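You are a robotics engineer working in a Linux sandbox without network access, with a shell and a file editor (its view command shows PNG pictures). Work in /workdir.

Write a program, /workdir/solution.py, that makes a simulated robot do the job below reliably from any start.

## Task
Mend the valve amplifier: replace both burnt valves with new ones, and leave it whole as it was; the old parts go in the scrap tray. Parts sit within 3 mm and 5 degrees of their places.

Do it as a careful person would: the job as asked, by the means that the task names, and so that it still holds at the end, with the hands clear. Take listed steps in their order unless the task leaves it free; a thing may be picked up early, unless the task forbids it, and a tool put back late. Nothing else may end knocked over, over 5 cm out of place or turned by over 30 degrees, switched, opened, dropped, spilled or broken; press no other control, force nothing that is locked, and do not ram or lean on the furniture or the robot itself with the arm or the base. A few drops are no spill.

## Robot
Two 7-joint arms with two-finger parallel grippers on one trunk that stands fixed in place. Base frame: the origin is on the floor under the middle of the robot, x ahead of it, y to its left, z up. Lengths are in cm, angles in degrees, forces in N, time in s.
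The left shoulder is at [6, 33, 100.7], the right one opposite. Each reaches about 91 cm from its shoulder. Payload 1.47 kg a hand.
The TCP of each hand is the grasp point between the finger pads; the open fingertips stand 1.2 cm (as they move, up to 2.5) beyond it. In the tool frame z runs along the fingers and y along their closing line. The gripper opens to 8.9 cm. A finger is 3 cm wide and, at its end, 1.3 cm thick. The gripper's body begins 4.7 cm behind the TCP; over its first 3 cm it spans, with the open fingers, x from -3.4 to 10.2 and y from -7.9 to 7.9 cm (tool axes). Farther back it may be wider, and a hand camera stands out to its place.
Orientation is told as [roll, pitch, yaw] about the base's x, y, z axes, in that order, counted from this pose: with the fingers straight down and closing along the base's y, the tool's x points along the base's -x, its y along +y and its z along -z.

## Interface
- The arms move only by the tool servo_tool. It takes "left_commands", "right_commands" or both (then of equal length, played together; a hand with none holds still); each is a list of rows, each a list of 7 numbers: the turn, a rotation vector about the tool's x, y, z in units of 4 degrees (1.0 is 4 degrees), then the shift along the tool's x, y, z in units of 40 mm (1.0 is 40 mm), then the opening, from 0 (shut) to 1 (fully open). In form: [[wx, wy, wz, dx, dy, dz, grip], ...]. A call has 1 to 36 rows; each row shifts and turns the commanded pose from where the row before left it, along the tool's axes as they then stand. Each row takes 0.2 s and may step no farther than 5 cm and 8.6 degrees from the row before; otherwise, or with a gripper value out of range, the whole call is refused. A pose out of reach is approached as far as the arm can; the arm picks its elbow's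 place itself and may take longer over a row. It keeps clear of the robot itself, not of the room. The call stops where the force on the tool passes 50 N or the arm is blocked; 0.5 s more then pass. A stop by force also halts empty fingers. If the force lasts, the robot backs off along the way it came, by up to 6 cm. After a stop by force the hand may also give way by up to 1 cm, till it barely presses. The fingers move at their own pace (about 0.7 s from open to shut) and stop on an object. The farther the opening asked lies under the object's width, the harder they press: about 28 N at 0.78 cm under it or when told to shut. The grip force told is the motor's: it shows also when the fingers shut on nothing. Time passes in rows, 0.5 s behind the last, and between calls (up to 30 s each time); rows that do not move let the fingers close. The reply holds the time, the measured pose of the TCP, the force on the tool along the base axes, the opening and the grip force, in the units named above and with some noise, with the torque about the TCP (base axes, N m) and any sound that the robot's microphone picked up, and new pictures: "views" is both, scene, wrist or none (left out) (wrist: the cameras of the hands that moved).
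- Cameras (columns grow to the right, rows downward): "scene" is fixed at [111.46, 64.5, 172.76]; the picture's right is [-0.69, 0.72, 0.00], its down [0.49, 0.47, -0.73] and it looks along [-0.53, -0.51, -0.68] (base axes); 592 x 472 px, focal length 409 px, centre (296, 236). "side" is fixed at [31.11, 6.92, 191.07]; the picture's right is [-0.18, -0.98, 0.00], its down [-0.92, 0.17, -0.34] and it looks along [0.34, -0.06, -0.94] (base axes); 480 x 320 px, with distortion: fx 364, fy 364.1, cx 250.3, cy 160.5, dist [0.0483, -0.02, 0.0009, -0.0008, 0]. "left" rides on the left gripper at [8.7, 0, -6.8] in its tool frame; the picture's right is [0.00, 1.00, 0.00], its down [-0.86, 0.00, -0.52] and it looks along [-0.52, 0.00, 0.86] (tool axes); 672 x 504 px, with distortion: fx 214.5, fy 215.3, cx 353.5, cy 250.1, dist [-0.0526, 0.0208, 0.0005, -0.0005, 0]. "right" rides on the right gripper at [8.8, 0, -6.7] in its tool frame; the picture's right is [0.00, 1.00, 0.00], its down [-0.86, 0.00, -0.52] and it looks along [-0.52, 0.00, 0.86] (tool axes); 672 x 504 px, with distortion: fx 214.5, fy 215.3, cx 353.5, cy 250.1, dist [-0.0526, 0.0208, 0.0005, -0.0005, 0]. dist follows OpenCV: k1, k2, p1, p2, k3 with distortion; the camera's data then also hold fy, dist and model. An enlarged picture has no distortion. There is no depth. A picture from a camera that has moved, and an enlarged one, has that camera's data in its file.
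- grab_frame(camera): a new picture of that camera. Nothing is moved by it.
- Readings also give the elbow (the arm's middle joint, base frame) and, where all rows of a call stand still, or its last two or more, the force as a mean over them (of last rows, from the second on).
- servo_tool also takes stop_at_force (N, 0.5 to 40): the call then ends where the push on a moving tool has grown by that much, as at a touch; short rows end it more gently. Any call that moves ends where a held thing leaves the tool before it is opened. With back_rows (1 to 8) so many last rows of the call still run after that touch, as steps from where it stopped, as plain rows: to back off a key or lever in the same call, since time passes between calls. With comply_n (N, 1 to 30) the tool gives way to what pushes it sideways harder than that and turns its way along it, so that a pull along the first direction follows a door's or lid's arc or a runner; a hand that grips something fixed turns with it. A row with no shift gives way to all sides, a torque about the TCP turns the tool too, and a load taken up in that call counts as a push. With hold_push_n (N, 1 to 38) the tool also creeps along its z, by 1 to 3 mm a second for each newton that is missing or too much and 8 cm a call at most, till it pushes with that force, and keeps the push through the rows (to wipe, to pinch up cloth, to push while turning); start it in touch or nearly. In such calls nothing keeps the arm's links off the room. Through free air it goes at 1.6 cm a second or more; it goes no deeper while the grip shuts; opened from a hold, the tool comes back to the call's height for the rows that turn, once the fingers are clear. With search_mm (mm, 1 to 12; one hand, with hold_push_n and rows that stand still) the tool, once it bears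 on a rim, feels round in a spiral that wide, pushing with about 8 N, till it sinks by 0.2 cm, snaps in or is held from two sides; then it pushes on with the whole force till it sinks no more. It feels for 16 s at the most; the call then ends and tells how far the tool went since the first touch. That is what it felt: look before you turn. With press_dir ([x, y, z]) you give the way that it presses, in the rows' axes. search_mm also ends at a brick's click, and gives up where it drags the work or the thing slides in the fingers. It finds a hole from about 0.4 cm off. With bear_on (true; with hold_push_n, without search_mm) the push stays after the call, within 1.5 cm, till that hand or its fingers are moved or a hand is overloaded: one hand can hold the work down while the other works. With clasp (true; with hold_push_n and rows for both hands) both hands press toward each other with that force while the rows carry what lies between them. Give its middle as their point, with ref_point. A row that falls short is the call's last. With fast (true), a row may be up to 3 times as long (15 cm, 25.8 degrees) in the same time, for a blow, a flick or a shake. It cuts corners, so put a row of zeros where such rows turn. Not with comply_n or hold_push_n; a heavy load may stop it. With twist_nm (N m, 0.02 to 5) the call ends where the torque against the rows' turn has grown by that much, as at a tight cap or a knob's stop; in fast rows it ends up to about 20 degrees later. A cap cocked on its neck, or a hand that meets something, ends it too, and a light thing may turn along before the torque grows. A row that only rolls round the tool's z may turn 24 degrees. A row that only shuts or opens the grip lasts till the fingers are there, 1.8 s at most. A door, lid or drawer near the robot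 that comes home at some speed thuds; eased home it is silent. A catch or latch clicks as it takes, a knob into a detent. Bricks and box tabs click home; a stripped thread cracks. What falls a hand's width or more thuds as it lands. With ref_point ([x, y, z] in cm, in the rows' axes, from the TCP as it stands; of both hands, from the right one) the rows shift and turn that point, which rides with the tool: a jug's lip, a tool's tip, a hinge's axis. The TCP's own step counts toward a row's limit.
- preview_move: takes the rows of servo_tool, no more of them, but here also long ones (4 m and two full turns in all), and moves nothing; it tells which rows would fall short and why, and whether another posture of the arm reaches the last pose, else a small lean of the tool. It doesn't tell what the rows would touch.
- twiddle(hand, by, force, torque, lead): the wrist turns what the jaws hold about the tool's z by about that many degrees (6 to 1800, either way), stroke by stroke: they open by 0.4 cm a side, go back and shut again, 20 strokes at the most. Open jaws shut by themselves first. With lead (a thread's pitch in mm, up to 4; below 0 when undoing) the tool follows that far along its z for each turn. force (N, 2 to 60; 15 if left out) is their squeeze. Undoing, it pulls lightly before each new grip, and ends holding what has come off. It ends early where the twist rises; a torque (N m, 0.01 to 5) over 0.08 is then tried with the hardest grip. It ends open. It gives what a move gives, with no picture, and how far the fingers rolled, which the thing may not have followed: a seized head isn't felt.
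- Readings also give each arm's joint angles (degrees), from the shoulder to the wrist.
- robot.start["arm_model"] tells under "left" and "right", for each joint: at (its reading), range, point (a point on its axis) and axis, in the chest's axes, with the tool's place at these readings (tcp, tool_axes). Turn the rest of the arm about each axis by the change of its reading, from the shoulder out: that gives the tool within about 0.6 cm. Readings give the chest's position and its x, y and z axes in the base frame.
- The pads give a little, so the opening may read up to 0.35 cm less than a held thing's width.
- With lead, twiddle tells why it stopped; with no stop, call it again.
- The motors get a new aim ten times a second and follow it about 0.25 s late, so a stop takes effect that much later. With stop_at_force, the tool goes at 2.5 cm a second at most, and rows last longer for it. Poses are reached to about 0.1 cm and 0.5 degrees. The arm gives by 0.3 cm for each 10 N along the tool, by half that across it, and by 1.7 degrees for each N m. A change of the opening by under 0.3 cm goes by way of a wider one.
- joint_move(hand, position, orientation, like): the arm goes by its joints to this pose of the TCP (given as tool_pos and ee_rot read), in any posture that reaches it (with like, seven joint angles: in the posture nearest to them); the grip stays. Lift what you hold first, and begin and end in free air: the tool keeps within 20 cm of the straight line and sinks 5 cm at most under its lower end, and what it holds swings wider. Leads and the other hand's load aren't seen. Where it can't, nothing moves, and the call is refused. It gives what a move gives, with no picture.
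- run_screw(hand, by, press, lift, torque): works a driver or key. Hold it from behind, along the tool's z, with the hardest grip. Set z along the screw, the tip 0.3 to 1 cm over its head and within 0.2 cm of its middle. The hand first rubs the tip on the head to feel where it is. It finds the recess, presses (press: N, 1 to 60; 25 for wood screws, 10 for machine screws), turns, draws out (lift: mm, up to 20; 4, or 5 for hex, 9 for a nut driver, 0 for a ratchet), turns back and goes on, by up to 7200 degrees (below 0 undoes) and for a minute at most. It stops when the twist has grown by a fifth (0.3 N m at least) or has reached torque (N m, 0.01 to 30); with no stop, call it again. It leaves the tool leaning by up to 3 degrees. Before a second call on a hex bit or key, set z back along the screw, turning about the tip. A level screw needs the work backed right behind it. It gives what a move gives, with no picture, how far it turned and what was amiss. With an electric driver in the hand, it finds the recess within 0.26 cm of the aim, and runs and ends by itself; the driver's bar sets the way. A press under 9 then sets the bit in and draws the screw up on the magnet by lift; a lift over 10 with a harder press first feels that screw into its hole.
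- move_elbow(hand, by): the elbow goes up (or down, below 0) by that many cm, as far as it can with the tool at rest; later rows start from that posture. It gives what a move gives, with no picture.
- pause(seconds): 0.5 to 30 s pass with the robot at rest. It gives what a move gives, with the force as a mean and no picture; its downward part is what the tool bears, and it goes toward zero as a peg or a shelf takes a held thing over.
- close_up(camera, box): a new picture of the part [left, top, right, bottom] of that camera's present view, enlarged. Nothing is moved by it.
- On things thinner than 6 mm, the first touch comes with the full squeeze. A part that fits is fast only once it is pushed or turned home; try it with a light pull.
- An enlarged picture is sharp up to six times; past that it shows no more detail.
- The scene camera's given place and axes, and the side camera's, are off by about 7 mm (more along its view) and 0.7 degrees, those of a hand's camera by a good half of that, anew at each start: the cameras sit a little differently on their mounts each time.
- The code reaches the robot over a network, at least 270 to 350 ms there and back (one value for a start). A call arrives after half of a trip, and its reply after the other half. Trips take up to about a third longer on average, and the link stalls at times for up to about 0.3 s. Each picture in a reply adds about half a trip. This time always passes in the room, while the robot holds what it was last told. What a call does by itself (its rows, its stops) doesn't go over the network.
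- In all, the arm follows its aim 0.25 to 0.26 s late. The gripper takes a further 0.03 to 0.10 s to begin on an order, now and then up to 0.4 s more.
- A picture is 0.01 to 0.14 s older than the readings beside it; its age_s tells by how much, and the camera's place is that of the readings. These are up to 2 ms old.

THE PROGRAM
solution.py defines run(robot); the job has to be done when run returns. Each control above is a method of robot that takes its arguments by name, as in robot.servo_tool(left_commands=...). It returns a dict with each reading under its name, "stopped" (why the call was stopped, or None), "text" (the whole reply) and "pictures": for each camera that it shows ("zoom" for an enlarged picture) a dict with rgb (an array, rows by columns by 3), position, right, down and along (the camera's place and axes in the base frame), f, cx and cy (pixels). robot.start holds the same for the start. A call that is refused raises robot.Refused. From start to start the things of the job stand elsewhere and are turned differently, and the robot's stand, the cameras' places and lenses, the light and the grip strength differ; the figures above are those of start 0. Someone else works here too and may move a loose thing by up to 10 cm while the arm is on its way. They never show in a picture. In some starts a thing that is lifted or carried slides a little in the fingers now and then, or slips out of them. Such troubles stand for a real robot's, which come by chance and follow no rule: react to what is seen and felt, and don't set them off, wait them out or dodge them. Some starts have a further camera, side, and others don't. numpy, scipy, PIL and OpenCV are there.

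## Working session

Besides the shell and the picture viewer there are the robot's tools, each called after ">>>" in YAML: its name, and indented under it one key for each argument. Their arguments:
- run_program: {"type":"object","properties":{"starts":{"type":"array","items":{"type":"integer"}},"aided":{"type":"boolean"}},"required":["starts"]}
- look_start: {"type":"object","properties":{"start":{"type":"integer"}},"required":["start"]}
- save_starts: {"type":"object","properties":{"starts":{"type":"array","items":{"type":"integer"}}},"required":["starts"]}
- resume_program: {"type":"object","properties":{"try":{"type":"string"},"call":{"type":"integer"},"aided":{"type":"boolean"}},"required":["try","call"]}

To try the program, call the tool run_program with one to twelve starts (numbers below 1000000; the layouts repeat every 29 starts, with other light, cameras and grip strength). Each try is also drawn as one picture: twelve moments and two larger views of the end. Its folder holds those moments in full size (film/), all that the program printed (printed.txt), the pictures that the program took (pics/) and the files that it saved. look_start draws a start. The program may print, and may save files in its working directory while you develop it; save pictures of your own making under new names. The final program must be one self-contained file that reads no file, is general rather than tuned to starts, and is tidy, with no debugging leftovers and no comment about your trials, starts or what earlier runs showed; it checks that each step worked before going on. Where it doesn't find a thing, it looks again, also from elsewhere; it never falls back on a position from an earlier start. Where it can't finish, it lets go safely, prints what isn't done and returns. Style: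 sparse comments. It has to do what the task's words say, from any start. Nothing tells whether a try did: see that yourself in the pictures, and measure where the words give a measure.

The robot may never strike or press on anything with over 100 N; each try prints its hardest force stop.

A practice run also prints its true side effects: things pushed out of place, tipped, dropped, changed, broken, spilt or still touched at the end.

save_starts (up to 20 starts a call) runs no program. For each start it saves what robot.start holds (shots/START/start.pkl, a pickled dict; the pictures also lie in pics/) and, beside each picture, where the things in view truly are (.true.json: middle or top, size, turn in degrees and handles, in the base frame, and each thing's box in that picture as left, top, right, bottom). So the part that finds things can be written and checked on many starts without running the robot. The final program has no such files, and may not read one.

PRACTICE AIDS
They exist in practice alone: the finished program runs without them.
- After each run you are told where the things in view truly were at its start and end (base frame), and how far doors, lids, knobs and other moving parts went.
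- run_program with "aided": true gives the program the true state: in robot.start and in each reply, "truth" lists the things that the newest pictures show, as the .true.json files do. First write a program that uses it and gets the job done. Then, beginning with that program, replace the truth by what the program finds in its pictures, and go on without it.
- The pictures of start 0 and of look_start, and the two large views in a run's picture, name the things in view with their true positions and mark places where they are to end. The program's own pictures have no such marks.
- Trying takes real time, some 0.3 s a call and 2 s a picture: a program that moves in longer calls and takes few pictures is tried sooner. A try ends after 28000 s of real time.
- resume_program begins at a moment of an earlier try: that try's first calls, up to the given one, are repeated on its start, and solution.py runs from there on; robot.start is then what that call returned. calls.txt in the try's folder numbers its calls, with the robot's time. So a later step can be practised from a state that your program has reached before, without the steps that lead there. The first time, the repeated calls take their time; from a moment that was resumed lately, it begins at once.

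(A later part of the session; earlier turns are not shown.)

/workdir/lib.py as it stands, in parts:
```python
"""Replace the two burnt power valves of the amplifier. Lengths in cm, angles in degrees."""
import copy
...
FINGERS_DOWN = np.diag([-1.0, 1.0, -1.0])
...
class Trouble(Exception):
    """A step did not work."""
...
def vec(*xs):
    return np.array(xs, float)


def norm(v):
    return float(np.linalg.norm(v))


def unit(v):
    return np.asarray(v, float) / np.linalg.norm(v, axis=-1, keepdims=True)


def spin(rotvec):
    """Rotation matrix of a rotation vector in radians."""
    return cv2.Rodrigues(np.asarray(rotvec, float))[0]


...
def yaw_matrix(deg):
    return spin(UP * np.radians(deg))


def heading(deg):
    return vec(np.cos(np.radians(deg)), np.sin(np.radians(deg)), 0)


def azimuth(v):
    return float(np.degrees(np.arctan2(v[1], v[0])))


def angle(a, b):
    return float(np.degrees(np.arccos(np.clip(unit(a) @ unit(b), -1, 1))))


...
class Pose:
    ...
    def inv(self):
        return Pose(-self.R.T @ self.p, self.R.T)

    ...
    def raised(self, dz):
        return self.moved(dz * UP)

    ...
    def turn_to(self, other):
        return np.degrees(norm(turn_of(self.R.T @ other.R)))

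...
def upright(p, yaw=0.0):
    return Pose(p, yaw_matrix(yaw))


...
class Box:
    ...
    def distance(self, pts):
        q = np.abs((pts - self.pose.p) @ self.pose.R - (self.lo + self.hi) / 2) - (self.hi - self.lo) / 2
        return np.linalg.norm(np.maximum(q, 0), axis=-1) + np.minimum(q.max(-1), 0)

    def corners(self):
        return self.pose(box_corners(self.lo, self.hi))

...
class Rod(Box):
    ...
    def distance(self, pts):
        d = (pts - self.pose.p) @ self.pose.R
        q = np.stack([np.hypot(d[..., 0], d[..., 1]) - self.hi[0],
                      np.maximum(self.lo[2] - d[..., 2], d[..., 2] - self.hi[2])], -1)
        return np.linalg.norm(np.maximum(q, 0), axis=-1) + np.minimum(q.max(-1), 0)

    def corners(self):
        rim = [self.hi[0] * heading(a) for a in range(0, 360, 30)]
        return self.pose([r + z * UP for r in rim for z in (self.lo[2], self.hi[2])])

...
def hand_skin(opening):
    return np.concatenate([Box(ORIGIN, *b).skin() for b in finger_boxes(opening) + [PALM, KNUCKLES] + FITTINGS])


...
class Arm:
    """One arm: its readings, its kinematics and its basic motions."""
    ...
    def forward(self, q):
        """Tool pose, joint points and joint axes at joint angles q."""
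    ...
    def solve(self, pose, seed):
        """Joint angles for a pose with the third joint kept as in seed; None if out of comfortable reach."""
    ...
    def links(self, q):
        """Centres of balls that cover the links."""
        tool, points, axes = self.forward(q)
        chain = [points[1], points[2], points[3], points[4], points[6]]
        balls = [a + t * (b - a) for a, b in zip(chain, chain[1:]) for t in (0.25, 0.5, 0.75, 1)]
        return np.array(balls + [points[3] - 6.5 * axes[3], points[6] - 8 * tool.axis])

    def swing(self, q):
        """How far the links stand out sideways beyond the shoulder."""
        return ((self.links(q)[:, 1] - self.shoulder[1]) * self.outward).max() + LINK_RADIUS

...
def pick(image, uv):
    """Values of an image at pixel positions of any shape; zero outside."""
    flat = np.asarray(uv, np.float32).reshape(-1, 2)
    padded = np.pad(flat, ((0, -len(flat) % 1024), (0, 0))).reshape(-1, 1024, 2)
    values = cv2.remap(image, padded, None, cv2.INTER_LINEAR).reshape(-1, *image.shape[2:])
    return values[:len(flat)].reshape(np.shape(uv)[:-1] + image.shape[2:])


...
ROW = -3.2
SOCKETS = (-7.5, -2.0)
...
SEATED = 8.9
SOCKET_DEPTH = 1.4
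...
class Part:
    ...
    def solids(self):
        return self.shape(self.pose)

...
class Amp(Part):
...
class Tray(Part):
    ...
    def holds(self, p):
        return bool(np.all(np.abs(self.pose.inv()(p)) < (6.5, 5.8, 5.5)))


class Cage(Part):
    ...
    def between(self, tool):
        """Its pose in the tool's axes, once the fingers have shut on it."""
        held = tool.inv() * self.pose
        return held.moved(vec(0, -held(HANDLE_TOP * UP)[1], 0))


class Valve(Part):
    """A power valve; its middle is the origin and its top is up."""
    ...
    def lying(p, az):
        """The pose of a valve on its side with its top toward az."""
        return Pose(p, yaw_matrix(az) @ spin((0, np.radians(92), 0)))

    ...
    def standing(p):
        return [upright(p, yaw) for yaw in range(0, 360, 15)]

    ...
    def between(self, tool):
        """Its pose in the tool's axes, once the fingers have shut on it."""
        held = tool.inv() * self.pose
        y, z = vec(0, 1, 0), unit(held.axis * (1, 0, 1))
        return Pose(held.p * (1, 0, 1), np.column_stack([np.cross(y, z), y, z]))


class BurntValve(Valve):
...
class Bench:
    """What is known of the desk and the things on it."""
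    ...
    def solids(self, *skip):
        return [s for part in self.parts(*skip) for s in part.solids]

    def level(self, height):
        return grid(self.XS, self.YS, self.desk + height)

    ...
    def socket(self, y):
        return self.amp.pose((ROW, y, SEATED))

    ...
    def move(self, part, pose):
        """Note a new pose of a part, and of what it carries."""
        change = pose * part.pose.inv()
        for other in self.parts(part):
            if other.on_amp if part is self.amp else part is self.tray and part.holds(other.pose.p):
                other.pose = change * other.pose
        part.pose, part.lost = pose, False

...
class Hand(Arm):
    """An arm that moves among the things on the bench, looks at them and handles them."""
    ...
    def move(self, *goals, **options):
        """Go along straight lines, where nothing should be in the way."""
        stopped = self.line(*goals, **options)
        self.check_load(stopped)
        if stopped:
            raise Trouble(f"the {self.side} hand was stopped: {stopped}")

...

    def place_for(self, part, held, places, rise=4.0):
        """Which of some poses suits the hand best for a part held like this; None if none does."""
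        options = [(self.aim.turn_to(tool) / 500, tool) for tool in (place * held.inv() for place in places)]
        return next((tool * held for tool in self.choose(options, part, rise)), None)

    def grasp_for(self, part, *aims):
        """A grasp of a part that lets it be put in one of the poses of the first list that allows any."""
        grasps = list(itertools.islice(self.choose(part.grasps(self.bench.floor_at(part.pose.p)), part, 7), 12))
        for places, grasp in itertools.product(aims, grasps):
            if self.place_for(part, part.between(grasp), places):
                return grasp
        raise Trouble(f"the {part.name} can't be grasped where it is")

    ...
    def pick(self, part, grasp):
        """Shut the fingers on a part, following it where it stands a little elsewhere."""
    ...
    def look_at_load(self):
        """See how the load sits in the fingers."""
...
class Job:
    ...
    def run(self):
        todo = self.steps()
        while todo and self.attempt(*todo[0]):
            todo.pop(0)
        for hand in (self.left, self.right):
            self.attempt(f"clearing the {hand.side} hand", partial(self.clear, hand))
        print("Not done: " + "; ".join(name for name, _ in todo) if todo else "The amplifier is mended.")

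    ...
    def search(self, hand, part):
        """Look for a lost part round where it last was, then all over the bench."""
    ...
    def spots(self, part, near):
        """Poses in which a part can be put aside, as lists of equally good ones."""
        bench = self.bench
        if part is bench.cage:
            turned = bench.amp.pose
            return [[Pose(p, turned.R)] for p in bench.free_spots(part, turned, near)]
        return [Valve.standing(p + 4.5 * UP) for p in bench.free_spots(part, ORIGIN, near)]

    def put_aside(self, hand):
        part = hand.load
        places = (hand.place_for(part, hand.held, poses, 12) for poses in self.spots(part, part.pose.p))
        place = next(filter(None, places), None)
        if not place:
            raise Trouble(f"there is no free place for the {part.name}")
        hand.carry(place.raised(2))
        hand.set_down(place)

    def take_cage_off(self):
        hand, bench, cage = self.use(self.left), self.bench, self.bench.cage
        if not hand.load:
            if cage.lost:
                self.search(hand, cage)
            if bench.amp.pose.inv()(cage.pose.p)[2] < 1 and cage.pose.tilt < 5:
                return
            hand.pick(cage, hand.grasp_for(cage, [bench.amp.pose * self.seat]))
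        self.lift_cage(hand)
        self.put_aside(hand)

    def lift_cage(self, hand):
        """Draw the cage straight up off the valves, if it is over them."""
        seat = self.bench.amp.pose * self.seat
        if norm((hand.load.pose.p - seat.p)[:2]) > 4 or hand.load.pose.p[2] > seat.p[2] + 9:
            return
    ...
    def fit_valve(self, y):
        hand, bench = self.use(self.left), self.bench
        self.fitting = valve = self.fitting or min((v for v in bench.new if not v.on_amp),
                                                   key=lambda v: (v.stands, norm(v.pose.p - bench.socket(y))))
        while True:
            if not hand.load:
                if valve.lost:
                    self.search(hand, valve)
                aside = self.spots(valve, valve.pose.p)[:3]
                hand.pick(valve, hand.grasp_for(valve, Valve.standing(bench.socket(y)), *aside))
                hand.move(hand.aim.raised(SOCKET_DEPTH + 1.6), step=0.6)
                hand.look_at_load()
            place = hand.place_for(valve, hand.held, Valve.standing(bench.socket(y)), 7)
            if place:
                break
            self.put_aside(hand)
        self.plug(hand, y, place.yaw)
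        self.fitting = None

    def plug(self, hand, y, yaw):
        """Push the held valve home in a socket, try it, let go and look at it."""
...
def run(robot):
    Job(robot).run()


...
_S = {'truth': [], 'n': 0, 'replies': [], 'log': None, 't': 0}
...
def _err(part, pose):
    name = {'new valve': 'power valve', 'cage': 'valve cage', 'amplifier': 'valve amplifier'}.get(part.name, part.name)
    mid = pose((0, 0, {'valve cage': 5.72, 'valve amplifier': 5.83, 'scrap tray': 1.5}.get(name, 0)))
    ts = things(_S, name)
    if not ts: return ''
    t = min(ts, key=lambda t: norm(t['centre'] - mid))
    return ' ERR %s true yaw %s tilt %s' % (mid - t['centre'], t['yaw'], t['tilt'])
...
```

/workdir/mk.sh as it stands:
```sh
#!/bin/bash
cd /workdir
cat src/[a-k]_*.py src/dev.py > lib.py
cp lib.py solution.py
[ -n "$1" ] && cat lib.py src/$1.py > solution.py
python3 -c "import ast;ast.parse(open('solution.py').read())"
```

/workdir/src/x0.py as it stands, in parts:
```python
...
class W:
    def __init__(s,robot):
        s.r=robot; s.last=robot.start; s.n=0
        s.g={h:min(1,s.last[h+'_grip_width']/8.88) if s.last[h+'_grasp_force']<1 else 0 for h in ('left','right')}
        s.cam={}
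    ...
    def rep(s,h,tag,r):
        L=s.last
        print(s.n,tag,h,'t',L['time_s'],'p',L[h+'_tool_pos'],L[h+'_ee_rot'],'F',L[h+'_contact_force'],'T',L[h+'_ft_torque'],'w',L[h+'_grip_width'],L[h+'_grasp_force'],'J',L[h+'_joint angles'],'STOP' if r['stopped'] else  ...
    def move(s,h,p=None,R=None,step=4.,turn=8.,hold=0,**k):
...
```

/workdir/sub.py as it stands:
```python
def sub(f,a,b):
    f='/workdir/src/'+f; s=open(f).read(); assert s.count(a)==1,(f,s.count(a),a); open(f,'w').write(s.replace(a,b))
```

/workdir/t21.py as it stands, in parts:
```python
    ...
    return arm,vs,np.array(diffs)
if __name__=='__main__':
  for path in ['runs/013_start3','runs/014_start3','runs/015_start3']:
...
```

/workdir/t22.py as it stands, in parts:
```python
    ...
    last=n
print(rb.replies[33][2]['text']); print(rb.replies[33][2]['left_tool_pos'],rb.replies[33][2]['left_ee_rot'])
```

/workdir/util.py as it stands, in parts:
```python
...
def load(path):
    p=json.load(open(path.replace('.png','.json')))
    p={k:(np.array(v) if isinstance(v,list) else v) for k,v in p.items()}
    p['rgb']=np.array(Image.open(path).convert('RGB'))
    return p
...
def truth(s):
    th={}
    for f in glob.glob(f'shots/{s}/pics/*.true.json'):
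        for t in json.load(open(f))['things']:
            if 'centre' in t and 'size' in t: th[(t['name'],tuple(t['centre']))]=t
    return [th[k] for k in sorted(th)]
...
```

```bash
cd /workdir && rm -rf runs/017_start1/pics runs/017_start1/replay.pkl && cat > dry.py <<'E'
"""Kinematic dry run with stubbed vision: checks planning and logic."""
import lib, pickle, util, sys, time, io, contextlib
from lib import *
class Stop(BaseException): pass
class Dummy:
    pose=Pose((0,0,500))
    def without(s,*a): return s
    showing=without
class Sim:
    class Refused(Exception): pass
    def __init__(s,n,seed=None,lying=0.0,events=0.0):
        s.start=pickle.load(open(f'shots/{n}/start.pkl','rb')); s.rng=np.random.default_rng(seed); s.events=events
        s.rd={k:v for k,v in s.start.items() if k.startswith(('left_','right_'))}
        s.arms={a:Arm(s,a,s.rd) for a in('left','right')}; s.pose={a:h.pose for a,h in s.arms.items()}; s.q={a:h.joints for a,h in s.arms.items()}
        s.w={'left':8.88,'right':8.88}; s.load={'left':None,'right':None}; s.n=0; s.warn={}; s.pics=0; s.sw0=s.arms['right'].swing(s.q['right']); s.maxsw=0; s.log=[]
        T=util.truth(n); get=lambda nm:[t for t in T if t['name']==nm]
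        c=get('valve cage')[0]['centre']; A=s.A=vec(c[0]+3.2,c[1],75); amp=upright(A)
        s.amp=Amp('amp',amp); s.tray=Tray('tray',upright(A+(-1.8,-24.5,0))); s.cage=Cage('cage',amp*Pose((ROW,0,5.5)))
        s.burnt=[BurntValve('burnt',upright(amp((ROW,y,SEATED)))) for y in SOCKETS]
        s.new=[Valve('new',upright(t['centre']) if t['tilt']<45 else Valve.lying((*t['centre'][:2],76.55),t['yaw']-100 if n==0 else t['yaw']-100)) for t in get('power valve')]
        h=get('valve holder'); s.holder=Box(upright((*h[0]['centre'][:2],75),h[0]['yaw']) if h else upright(A+(-6,25,0),-90),(-6.5,-3,0),(6.5,3,2.6))
        s.fixed=[s.holder,Box(Pose(A),(19,36,0),(40,56,11)),Box(Pose(A),(20,57,0),(45,85,7)),Box(Pose(A),(-15,82,0),(30,110,10))]
        s.wall=A[1]-46.5
        for v in s.new:
            if s.rng.random()<lying: s.displace(v,lie=True)
    def parts(s): return [s.amp,s.tray,s.cage]+s.burnt+s.new
    def displace(s,part,lie=False,r=10):
        for _ in range(200):
            p=part.pose.p+s.rng.uniform(2,r)*heading(s.rng.uniform(0,360))
            if lie: P=Valve.lying((*p[:2],76.55),s.rng.uniform(0,360))
            else: P=Pose(p,yaw_matrix(s.rng.uniform(-20,20))@part.pose.R)
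            pts=P(part.skin); others=[x for o in s.parts() if o is not part for x in o.solids]+s.fixed
            if pts[:,0].min()>s.A[0]-14.5 and pts[:,1].min()>s.A[1]-37.5 and pts[:,0].max()<s.A[0]+20 and min(x.distance(pts).min() for x in others)>1.0 and not (part is not s.tray and s.tray.holds(p)):
                if part is s.tray:
                    for v in s.burnt:
                        if part.holds(v.pose.p): v.pose=P*part.pose.inv()*v.pose
                part.pose=P; s.log.append(f'moved {part.name}'); return
    def flag(s,k,v): s.warn[k]=min(s.warn.get(k,9e9),round(float(v),2))
    def check(s,a,contact=False):
        P=s.pose[a]; L=s.load[a]; hand=P(hand_skin(round(s.w[a],1))); arm=s.arms[a]
        for o in s.parts():
            if L and o is L[0]: continue
            for x in o.solids:
                if norm(x.middle-P.p)<x.reach+20:
                    g=x.distance(hand).min()
                    if g<-0.1 and not(o is s.cage and g>-0.15): s.flag(f'hand {a[0]}/{o.name}',g)
                    if L and not(o is s.amp or (L[0] is s.cage and o in s.burnt+s.new and norm((s.cage.pose.p-s.amp.pose((ROW,0,0)))[:2])<1.5)):
                        g=x.distance(L[0].pose(L[0].skin)).min()
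                        if g<0: s.flag(f'load {L[0].name}/{o.name}',g)
        for x in s.fixed:
            g=x.distance(hand).min()
            if g<0.1: s.flag('hand/fixed',g)
        if hand[:,2].min()<75.1: s.flag('hand/desk',hand[:,2].min()-75)
        if a=='right':
            sw=arm.swing(s.q[a]); s.maxsw=max(s.maxsw,sw)
            room=-33-s.wall-sw
            if room<1.0 and sw>s.sw0+0.2: s.flag('wall',room)
            if hand[:,1].min()-s.wall<1.5: s.flag('hand/wall',hand[:,1].min()-s.wall)
        o='left' if a=='right' else 'right'
        g=Box(s.pose[o],(-6,-9,-25),(11,9,2.5)).distance(np.vstack([hand,arm.links(s.q[a])])).min()
        if g<4: s.flag('other hand',g)
    def reply(s,stopped=None):
        s.n+=1
        if s.n>900: raise Stop
        r={'text':'','stopped':stopped,'time_s':0}
        for a in s.pose:
            r[a+'_tool_pos']=s.pose[a].p; r[a+'_ee_rot']=Rotation.from_matrix(s.pose[a].R@FINGERS_DOWN).as_euler('xyz',degrees=True)
            r[a+'_grip_width']=s.w[a]; r[a+'_joint angles']=s.q[a]; r[a+'_contact_force']=np.zeros(3)
        return r
    def rest(s,part):
        p=part.pose.p; loc=s.amp.pose.inv()(p)
        if part is s.cage: return 80.5 if abs(loc[0])<7 and abs(loc[1])<13 else 75
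        if any(norm(loc[:2]-(ROW,y))<0.4 for y in SOCKETS): return 75+SEATED
        return 79.9 if np.all(np.abs(s.tray.pose.inv()(p)[:2])<(7,6)) else 79.5
    def maybe_move(s,a):
        if s.events and s.rng.random()<s.events:
            c=[p for p in [s.tray,s.cage]+s.new if not any(L and L[0] is p for L in s.load.values()) and p.corners[:,2].min()<75.5 and 6<norm((p.pose.p-s.pose[a].p)[:2])<25]
            if c: s.displace(c[s.rng.integers(len(c))])
    def servo_tool(s,left_commands=None,right_commands=None,stop_at_force=None,**k):
        a='left' if left_commands else 'right'; rows=left_commands or right_commands; arm=s.arms[a]
        assert 1<=len(rows)<=36
        for r in rows:
            assert norm(r[3:6])*4<=5 and norm(r[:3])*4<=8.6 and 0<=r[6]<=1,r
            P=s.pose[a]=s.pose[a]*Pose(4*np.array(r[3:6]),spin(np.radians(4*np.array(r[:3]))))
            seed=s.q[a].copy(); seed[2]*=0.9; q=arm.solve(P,seed)
            if q is None: s.flag(f'reach {a[0]}',-1); s.log.append(f'reach {P.p} {s.q[a].round()}')
            else: s.q[a]=q
            want=r[6]*8.9; L=s.load[a]
            if L:
                L[0].pose=P*L[1]
                if want>L[0].width: s.load[a]=None; s.w[a]=want; s.flag('drop',-(L[0].pose.p[2]-s.rest(L[0]))) if L[0].pose.p[2]-s.rest(L[0])>0.3 else None
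                elif stop_at_force and L[0].pose.p[2]<s.rest(L[0]):
                    s.pose[a]=P.raised(s.rest(L[0])-L[0].pose.p[2]); L[0].pose=s.pose[a]*L[1]; return s.reply('touch')
            else:
                s.w[a]=want
                for o in [s.cage]+s.burnt+s.new:
                    if want<o.width and min(x.distance(P([(0,0,1),(0,0,2.3),(-1.2,0,2.2),(1.2,0,2.2)])).min() for x in (o.solids if o is not s.cage else o.solids[3:4]))<0 and (o is s.cage or norm((s.cage.pose.p-o.pose.p)[:2])>9):
                        s.load[a]=(o,P.inv()*o.pose); s.w[a]=o.width; s.log.append(f'grasp {o.name} tilt {o.pose.tilt:.0f} az {azimuth(P.R[:,1])+90:.0f} lean {180-P.tilt:.0f}'); break
            s.check(a)
        if len(rows)>8: s.maybe_move(a)
        return s.reply()
    def joint_move(s,hand,position,orientation,like):
        arm=s.arms[hand]; q0=s.q[hand]; q1=np.array(like)
        for t in np.linspace(0,1,12)[1:]:
            s.q[hand]=q0+t*(q1-q0); s.pose[hand]=arm.forward(s.q[hand])[0]; s.check(hand)
        s.pose[hand]=Pose(position,Rotation.from_euler('xyz',orientation,degrees=True).as_matrix()@FINGERS_DOWN); s.maybe_move(hand)
        return s.reply()
    def pause(s,seconds): return s.reply()
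def stub(s):
    def pic(*a,**k): s.pics+=1; return Dummy()
    Arm.look=pic; Arm.zoom=pic; Hand.holds_fast=lambda h:True
    lib.calibrate=lambda *a:75.0; lib.best_views=lambda v,*a:v
    def match(outline,pose):
        c=[p for p in s.parts() if (p.outline is outline if not callable(outline) else p.outline==outline)]
        return min(c,key=lambda p:norm(p.pose.p-pose.p))
    def fit(views,outline,pose,spread,fine=0):
        t=match(outline,pose); T=t.pose
        if isinstance(t,Valve):
            ax=np.cross(pose.axis,T.axis); T=Pose(T.p,spin(unit(ax)*np.radians(angle(pose.axis,T.axis)))@pose.R if norm(ax)>1e-6 else pose.R)
        ok=norm(T.p-pose.p)<max(spread[:3])+0.2 and T.turn_to(pose)<max(spread[3:])+2
        return (T,0.7) if ok else (pose,0.1)
    lib.fit=fit; lib.quality=lambda v,o,p,*a:fit(v,o,p,(0.1,)*6)[1]
    Bench.spot_amp=lambda b,v:s.A+(1.5,-1.5,0); Bench.find_amp=lambda b,*a:s.amp.pose; Bench.find_tray=lambda b,*a:s.tray.pose; Bench.find_cage=lambda b,*a:s.cage.pose
    def find_valves(b,views,kind,middle,radius,*skip):
        for v in s.burnt+s.new:
            if type(v) is kind and norm((v.pose.p-middle)[:2])<radius and min(x.distance(v.pose.p) for x in b.solids(*skip))>0.5: yield v.pose
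    Bench.find_valves=find_valves
    def map_desk(b,views):
        g=b.level(1); d=g-s.A; b.bare=(d[...,0]>-15.3)&(d[...,1]>-38)&(d[...,0]<45)&(d[...,1]<85); b.clutter[:]=0
        cord=(d[...,0]>11.5)&(d[...,1]<32)&(d[...,1]>-22)&((np.round(d[...,0]*2)%12)==0); b.bare&=~cord; b.clutter[cord]=0.8
        for x in s.fixed:
            dist=x.distance(g); b.bare&=dist>0.3; b.clutter[dist<0.8]=3 if x is s.holder else 12
        b.clutter[s.holder.distance(g)<-0.9]=3; b.clutter[Box(s.holder.pose,(-4.5,-1.5,0),(4.5,1.5,3)).distance(g)<0]=6.5
    Bench.map_desk=map_desk
def dry(n,verbose=False,**k):
    lib._S['path']='/tmp/dry.log'; lib.note=lambda *a,**k:None; Arm.call=lib._call0
    s=Sim(n,**k); stub(s); out=io.StringIO(); t=time.time()
    with contextlib.redirect_stdout(out):
        try: Job(s).run()
        except Stop: print('TOO LONG')
    ok=all(s.tray.holds(v.pose.p) for v in s.burnt) and all(min(norm(v.pose.p-s.amp.pose((ROW,y,SEATED))) for v in s.new)<0.2 for y in SOCKETS) and norm(s.cage.pose.p-s.amp.pose((ROW,0,5.5)))<0.2
    lines=out.getvalue().strip().split('\n'); msgs=list(dict.fromkeys(lines[:-1]))
    print(n,'OK ' if ok else 'BAD',s.A[:2],'calls',s.n,'pics',s.pics,'%.0fs'%(time.time()-t),s.warn or '',msgs or '',[l for l in s.log if 'tilt 9' in l] or '',flush=True)
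    if verbose: print('\n'.join(s.log[:40]))
    return s
if __name__=='__main__':
    k=eval('dict(%s)'%sys.argv[2]) if len(sys.argv)>2 else {}
    for n in eval(sys.argv[1]): dry(n,**dict(dict(seed=n),**k))
E
python3 - <<'E'
from sub import sub
sub('i_job.py','''        while True:
            if not hand.load:
                if valve.lost:
                    self.search(hand, valve)
                aside = self.spots(valve, valve.pose.p)[:3]
                hand.pick(valve, hand.grasp_for(valve, Valve.standing(bench.socket(y)), *aside))
                hand.move(hand.aim.raised(SOCKET_DEPTH + 1.6), step=0.6)
                hand.look_at_load()
            place = hand.place_for(valve, hand.held, Valve.standing(bench.socket(y)), 7)
            if place:
                break
            self.put_aside(hand)
        self.plug(hand, y, place.yaw)
''','''        if not hand.load:
            if valve.lost:
                self.search(hand, valve)
            aside = [] if valve.stands else self.spots(valve, valve.pose.p)[:40:6]
            hand.pick(valve, hand.grasp_for(valve, Valve.standing(bench.socket(y)), *aside))
            hand.move(hand.aim.raised(SOCKET_DEPTH + 1.6), step=0.6)
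            hand.look_at_load()
        place = hand.place_for(valve, hand.held, Valve.standing(bench.socket(y)))
        if not place:
            self.put_aside(hand)
            raise Trouble("the valve had to be stood on the desk for a better grip")
        self.plug(hand, y, place.yaw)
''')
sub('h_hand.py','def place_for(self, part, held, places, rise=4.0):','def place_for(self, part, held, places, rise=7.0):')
sub('h_hand.py','if self.place_for(part, part.between(grasp), places):','if self.place_for(part, part.between(grasp), places, 11):')
sub('i_job.py','hand.place_for(part, hand.held, poses, 12)','hand.place_for(part, hand.held, poses)')
E
./mk.sh; (python3 dry.py 'range(0,15)' > /tmp/d1.txt 2>&1 & python3 dry.py 'range(15,29)' > /tmp/d2.txt 2>&1; wait); cat /tmp/d1.txt /tmp/d2.txt | cut -c1-330
```

```text
0 BAD [59.8 -2. ] calls 40 pics 12 11s  ['taking the cage off: there is no free place for the cage', 'clearing the left hand: there is no free place for the cage'] 
1 BAD [ 59.8 -12. ] calls 40 pics 12 11s  ['taking the cage off: there is no free place for the cage', 'clearing the left hand: there is no free place for the cage'] 
2 BAD [59.8 -7. ] calls 40 pics 12 11s  ['taking the cage off: there is no free place for the cage', 'clearing the left hand: there is no free place for the cage'] 
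Traceback (most recent call last):
  File "/workdir/dry.py", line 148, in <module>
    for n in eval(sys.argv[1]): dry(n,**dict(dict(seed=n),**k))
                                ~~~^^^^^^^^^^^^^^^^^^^^^^^^^^^^
  File "/workdir/dry.py", line 139, in dry
    try: Job(s).run()
         ~~~~~~~~~~^^
  File "/workdir/lib.py", line 1262, in run
    while todo and self.attempt(*todo[0]):
                   ~~~~~~~~~~~~^^^^^^^^^^
  File "/workdir/lib.py", line 1275, in attempt
    step()
    ~~~~^^
  File "/workdir/lib.py", line 1402, in scrap
    hand.pick(valve, hand.grasp_for(valve, *self.tray_places(valve)))
    ~~~~~~~~~^^^^^^^^^^^^^^^^^^^^^^^^^^^^^^^^^^^^^^^^^^^^^^^^^^^^^^^^
  File "/workdir/lib.py", line 1116, in pick
    if not self.locate(part):
           ~~~~~~~~~~~^^^^^^
  File "/workdir/lib.py", line 1100, in locate
    pose, score = fit([view], part.outline, part.pose, spread or part.slack)
                  ~~~^^^^^^^^^^^^^^^^^^^^^^^^^^^^^^^^^^^^^^^^^^^^^^^^^^^^^^^
  File "/workdir/dry.py", line 117, in fit
    t=match(outline,pose); T=t.pose
  File "/workdir/dry.py", line 114, in match
    c=[p for p in s.parts() if (p.outline is outline if not callable(outline) else p.outline==outline)]
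                                                                                   ^^^^^^^^^^^^^^^^^^
ValueError: The truth value of an array with more than one element is ambiguous. Use a.any() or a.all()
Traceback (most recent call last):
  File "/workdir/dry.py", line 148, in <module>
    for n in eval(sys.argv[1]): dry(n,**dict(dict(seed=n),**k))
                                ~~~^^^^^^^^^^^^^^^^^^^^^^^^^^^^
  File "/workdir/dry.py", line 139, in dry
    try: Job(s).run()
         ~~~~~~~~~~^^
  File "/workdir/lib.py", line 1262, in run
    while todo and self.attempt(*todo[0]):
                   ~~~~~~~~~~~~^^^^^^^^^^
  File "/workdir/lib.py", line 1275, in attempt
    step()
    ~~~~^^
  File "/workdir/lib.py", line 1402, in scrap
    hand.pick(valve, hand.grasp_for(valve, *self.tray_places(valve)))
    ~~~~~~~~~^^^^^^^^^^^^^^^^^^^^^^^^^^^^^^^^^^^^^^^^^^^^^^^^^^^^^^^^
  File "/workdir/lib.py", line 1116, in pick
    if not self.locate(part):
           ~~~~~~~~~~~^^^^^^
  File "/workdir/lib.py", line 1100, in locate
    pose, score = fit([view], part.outline, part.pose, spread or part.slack)
                  ~~~^^^^^^^^^^^^^^^^^^^^^^^^^^^^^^^^^^^^^^^^^^^^^^^^^^^^^^^
  File "/workdir/dry.py", line 117, in fit
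    t=match(outline,pose); T=t.pose
  File "/workdir/dry.py", line 114, in match
    c=[p for p in s.parts() if (p.outline is outline if not callable(outline) else p.outline==outline)]
                                                                                   ^^^^^^^^^^^^^^^^^^
ValueError: The truth value of an array with more than one element is ambiguous. Use a.any() or a.all()
```

```bash
cd /workdir && ls && wc -l src/*.py dry.py && cat dry.py
```

```text
dl.py
dry.py
kin.py
lg.sh
lib.py
mk.sh
mont.py
pics
rp.py
runs
shots
solution.py
src
start0
sub.py
summ.py
summ.txt
t1.py
t10.py
t11.py
t12.py
t13.py
t14.py
t15.py
t16.py
t17.py
t18.py
t19.py
t2.py
t20.py
t21.py
t22.py
t3.py
t4.py
t5.py
t6.py
t7.py
t8.py
t9.py
util.py
v
  190 src/a_geom.py
  183 src/b_arm.py
  164 src/c_view.py
   61 src/d_cal.py
   46 src/dev.py
   33 src/e1.py
   54 src/e2.py
   66 src/e_fit.py
  153 src/f_shapes.py
  166 src/g_bench.py
  248 src/h_hand.py
  279 src/i_job.py
   52 src/x0.py
   38 src/x1.py
  148 dry.py
 1881 total
"""Kinematic dry run with stubbed vision: checks planning and logic."""
import lib, pickle, util, sys, time, io, contextlib
from lib import *
class Stop(BaseException): pass
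class Dummy:
    pose=Pose((0,0,500))
    def without(s,*a): return s
    showing=without
class Sim:
    class Refused(Exception): pass
    def __init__(s,n,seed=None,lying=0.0,events=0.0):
        s.start=pickle.load(open(f'shots/{n}/start.pkl','rb')); s.rng=np.random.default_rng(seed); s.events=events
        s.rd={k:v for k,v in s.start.items() if k.startswith(('left_','right_'))}
        s.arms={a:Arm(s,a,s.rd) for a in('left','right')}; s.pose={a:h.pose for a,h in s.arms.items()}; s.q={a:h.joints for a,h in s.arms.items()}
        s.w={'left':8.88,'right':8.88}; s.load={'left':None,'right':None}; s.n=0; s.warn={}; s.pics=0; s.sw0=s.arms['right'].swing(s.q['right']); s.maxsw=0; s.log=[]
        T=util.truth(n); get=lambda nm:[t for t in T if t['name']==nm]
        c=get('valve cage')[0]['centre']; A=s.A=vec(c[0]+3.2,c[1],75); amp=upright(A)
        s.amp=Amp('amp',amp); s.tray=Tray('tray',upright(A+(-1.8,-24.5,0))); s.cage=Cage('cage',amp*Pose((ROW,0,5.5)))
        s.burnt=[BurntValve('burnt',upright(amp((ROW,y,SEATED)))) for y in SOCKETS]
        s.new=[Valve('new',upright(t['centre']) if t['tilt']<45 else Valve.lying((*t['centre'][:2],76.55),t['yaw']-100 if n==0 else t['yaw']-100)) for t in get('power valve')]
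        h=get('valve holder'); s.holder=Box(upright((*h[0]['centre'][:2],75),h[0]['yaw']) if h else upright(A+(-6,25,0),-90),(-6.5,-3,0),(6.5,3,2.6))
        s.fixed=[s.holder,Box(Pose(A),(19,36,0),(40,56,11)),Box(Pose(A),(20,57,0),(45,85,7)),Box(Pose(A),(-15,82,0),(30,110,10))]
        s.wall=A[1]-46.5
        for v in s.new:
            if s.rng.random()<lying: s.displace(v,lie=True)
    def parts(s): return [s.amp,s.tray,s.cage]+s.burnt+s.new
    def displace(s,part,lie=False,r=10):
        for _ in range(200):
            p=part.pose.p+s.rng.uniform(2,r)*heading(s.rng.uniform(0,360))
            if lie: P=Valve.lying((*p[:2],76.55),s.rng.uniform(0,360))
            else: P=Pose(p,yaw_matrix(s.rng.uniform(-20,20))@part.pose.R)
            pts=P(part.skin); others=[x for o in s.parts() if o is not part for x in o.solids]+s.fixed
            if pts[:,0].min()>s.A[0]-14.5 and pts[:,1].min()>s.A[1]-37.5 and pts[:,0].max()<s.A[0]+20 and min(x.distance(pts).min() for x in others)>1.0 and not (part is not s.tray and s.tray.holds(p)):
                if part is s.tray:
                    for v in s.burnt:
                        if part.holds(v.pose.p): v.pose=P*part.pose.inv()*v.pose
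                part.pose=P; s.log.append(f'moved {part.name}'); return
    def flag(s,k,v): s.warn[k]=min(s.warn.get(k,9e9),round(float(v),2))
    def check(s,a,contact=False):
        P=s.pose[a]; L=s.load[a]; hand=P(hand_skin(round(s.w[a],1))); arm=s.arms[a]
        for o in s.parts():
            if L and o is L[0]: continue
            for x in o.solids:
                if norm(x.middle-P.p)<x.reach+20:
                    g=x.distance(hand).min()
                    if g<-0.1 and not(o is s.cage and g>-0.15): s.flag(f'hand {a[0]}/{o.name}',g)
                    if L and not(o is s.amp or (L[0] is s.cage and o in s.burnt+s.new and norm((s.cage.pose.p-s.amp.pose((ROW,0,0)))[:2])<1.5)):
                        g=x.distance(L[0].pose(L[0].skin)).min()
                        if g<0: s.flag(f'load {L[0].name}/{o.name}',g)
        for x in s.fixed:
            g=x.distance(hand).min()
            if g<0.1: s.flag('hand/fixed',g)
        if hand[:,2].min()<75.1: s.flag('hand/desk',hand[:,2].min()-75)
        if a=='right':
            sw=arm.swing(s.q[a]); s.maxsw=max(s.maxsw,sw)
            room=-33-s.wall-sw
            if room<1.0 and sw>s.sw0+0.2: s.flag('wall',room)
            if hand[:,1].min()-s.wall<1.5: s.flag('hand/wall',hand[:,1].min()-s.wall)
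        o='left' if a=='right' else 'right'
        g=Box(s.pose[o],(-6,-9,-25),(11,9,2.5)).distance(np.vstack([hand,arm.links(s.q[a])])).min()
        if g<4: s.flag('other hand',g)
    def reply(s,stopped=None):
        s.n+=1
        if s.n>900: raise Stop
        r={'text':'','stopped':stopped,'time_s':0}
        for a in s.pose:
            r[a+'_tool_pos']=s.pose[a].p; r[a+'_ee_rot']=Rotation.from_matrix(s.pose[a].R@FINGERS_DOWN).as_euler('xyz',degrees=True)
            r[a+'_grip_width']=s.w[a]; r[a+'_joint angles']=s.q[a]; r[a+'_contact_force']=np.zeros(3)
        return r
    def rest(s,part):
        p=part.pose.p; loc=s.amp.pose.inv()(p)
        if part is s.cage: return 80.5 if abs(loc[0])<7 and abs(loc[1])<13 else 75
        if any(norm(loc[:2]-(ROW,y))<0.4 for y in SOCKETS): return 75+SEATED
        return 79.9 if np.all(np.abs(s.tray.pose.inv()(p)[:2])<(7,6)) else 79.5
    def maybe_move(s,a):
        if s.events and s.rng.random()<s.events:
            c=[p for p in [s.tray,s.cage]+s.new if not any(L and L[0] is p for L in s.load.values()) and p.corners[:,2].min()<75.5 and 6<norm((p.pose.p-s.pose[a].p)[:2])<25]
            if c: s.displace(c[s.rng.integers(len(c))])
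    def servo_tool(s,left_commands=None,right_commands=None,stop_at_force=None,**k):
        a='left' if left_commands else 'right'; rows=left_commands or right_commands; arm=s.arms[a]
        assert 1<=len(rows)<=36
        for r in rows:
            assert norm(r[3:6])*4<=5 and norm(r[:3])*4<=8.6 and 0<=r[6]<=1,r
            P=s.pose[a]=s.pose[a]*Pose(4*np.array(r[3:6]),spin(np.radians(4*np.array(r[:3]))))
            seed=s.q[a].copy(); seed[2]*=0.9; q=arm.solve(P,seed)
            if q is None: s.flag(f'reach {a[0]}',-1); s.log.append(f'reach {P.p} {s.q[a].round()}')
            else: s.q[a]=q
            want=r[6]*8.9; L=s.load[a]
            if L:
                L[0].pose=P*L[1]
                if want>L[0].width: s.load[a]=None; s.w[a]=want; s.flag('drop',-(L[0].pose.p[2]-s.rest(L[0]))) if L[0].pose.p[2]-s.rest(L[0])>0.3 else None
                elif stop_at_force and L[0].pose.p[2]<s.rest(L[0]):
                    s.pose[a]=P.raised(s.rest(L[0])-L[0].pose.p[2]); L[0].pose=s.pose[a]*L[1]; return s.reply('touch')
            else:
                s.w[a]=want
                for o in [s.cage]+s.burnt+s.new:
                    if want<o.width and min(x.distance(P([(0,0,1),(0,0,2.3),(-1.2,0,2.2),(1.2,0,2.2)])).min() for x in (o.solids if o is not s.cage else o.solids[3:4]))<0 and (o is s.cage or norm((s.cage.pose.p-o.pose.p)[:2])>9):
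                        s.load[a]=(o,P.inv()*o.pose); s.w[a]=o.width; s.log.append(f'grasp {o.name} tilt {o.pose.tilt:.0f} az {azimuth(P.R[:,1])+90:.0f} lean {180-P.tilt:.0f}'); break
            s.check(a)
        if len(rows)>8: s.maybe_move(a)
        return s.reply()
    def joint_move(s,hand,position,orientation,like):
        arm=s.arms[hand]; q0=s.q[hand]; q1=np.array(like)
        for t in np.linspace(0,1,12)[1:]:
            s.q[hand]=q0+t*(q1-q0); s.pose[hand]=arm.forward(s.q[hand])[0]; s.check(hand)
        s.pose[hand]=Pose(position,Rotation.from_euler('xyz',orientation,degrees=True).as_matrix()@FINGERS_DOWN); s.maybe_move(hand)
        return s.reply()
    def pause(s,seconds): return s.reply()
def stub(s):
    def pic(*a,**k): s.pics+=1; return Dummy()
    Arm.look=pic; Arm.zoom=pic; Hand.holds_fast=lambda h:True
    lib.calibrate=lambda *a:75.0; lib.best_views=lambda v,*a:v
    def match(outline,pose):
        c=[p for p in s.parts() if (p.outline is outline if not callable(outline) else p.outline==outline)]
        return min(c,key=lambda p:norm(p.pose.p-pose.p))
    def fit(views,outline,pose,spread,fine=0):
        t=match(outline,pose); T=t.pose
        if isinstance(t,Valve):
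            ax=np.cross(pose.axis,T.axis); T=Pose(T.p,spin(unit(ax)*np.radians(angle(pose.axis,T.axis)))@pose.R if norm(ax)>1e-6 else pose.R)
        ok=norm(T.p-pose.p)<max(spread[:3])+0.2 and T.turn_to(pose)<max(spread[3:])+2
        return (T,0.7) if ok else (pose,0.1)
    lib.fit=fit; lib.quality=lambda v,o,p,*a:fit(v,o,p,(0.1,)*6)[1]
    Bench.spot_amp=lambda b,v:s.A+(1.5,-1.5,0); Bench.find_amp=lambda b,*a:s.amp.pose; Bench.find_tray=lambda b,*a:s.tray.pose; Bench.find_cage=lambda b,*a:s.cage.pose
    def find_valves(b,views,kind,middle,radius,*skip):
        for v in s.burnt+s.new:
            if type(v) is kind and norm((v.pose.p-middle)[:2])<radius and min(x.distance(v.pose.p) for x in b.solids(*skip))>0.5: yield v.pose
    Bench.find_valves=find_valves
    def map_desk(b,views):
        g=b.level(1); d=g-s.A; b.bare=(d[...,0]>-15.3)&(d[...,1]>-38)&(d[...,0]<45)&(d[...,1]<85); b.clutter[:]=0
        cord=(d[...,0]>11.5)&(d[...,1]<32)&(d[...,1]>-22)&((np.round(d[...,0]*2)%12)==0); b.bare&=~cord; b.clutter[cord]=0.8
        for x in s.fixed:
            dist=x.distance(g); b.bare&=dist>0.3; b.clutter[dist<0.8]=3 if x is s.holder else 12
        b.clutter[s.holder.distance(g)<-0.9]=3; b.clutter[Box(s.holder.pose,(-4.5,-1.5,0),(4.5,1.5,3)).distance(g)<0]=6.5
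    Bench.map_desk=map_desk
def dry(n,verbose=False,**k):
    lib._S['path']='/tmp/dry.log'; lib.note=lambda *a,**k:None; Arm.call=lib._call0
    s=Sim(n,**k); stub(s); out=io.StringIO(); t=time.time()
    with contextlib.redirect_stdout(out):
        try: Job(s).run()
        except Stop: print('TOO LONG')
    ok=all(s.tray.holds(v.pose.p) for v in s.burnt) and all(min(norm(v.pose.p-s.amp.pose((ROW,y,SEATED))) for v in s.new)<0.2 for y in SOCKETS) and norm(s.cage.pose.p-s.amp.pose((ROW,0,5.5)))<0.2
    lines=out.getvalue().strip().split('\n'); msgs=list(dict.fromkeys(lines[:-1]))
    print(n,'OK ' if ok else 'BAD',s.A[:2],'calls',s.n,'pics',s.pics,'%.0fs'%(time.time()-t),s.warn or '',msgs or '',[l for l in s.log if 'tilt 9' in l] or '',flush=True)
    if verbose: print('\n'.join(s.log[:40]))
    return s
if __name__=='__main__':
    k=eval('dict(%s)'%sys.argv[2]) if len(sys.argv)>2 else {}
    for n in eval(sys.argv[1]): dry(n,**dict(dict(seed=n),**k))
```

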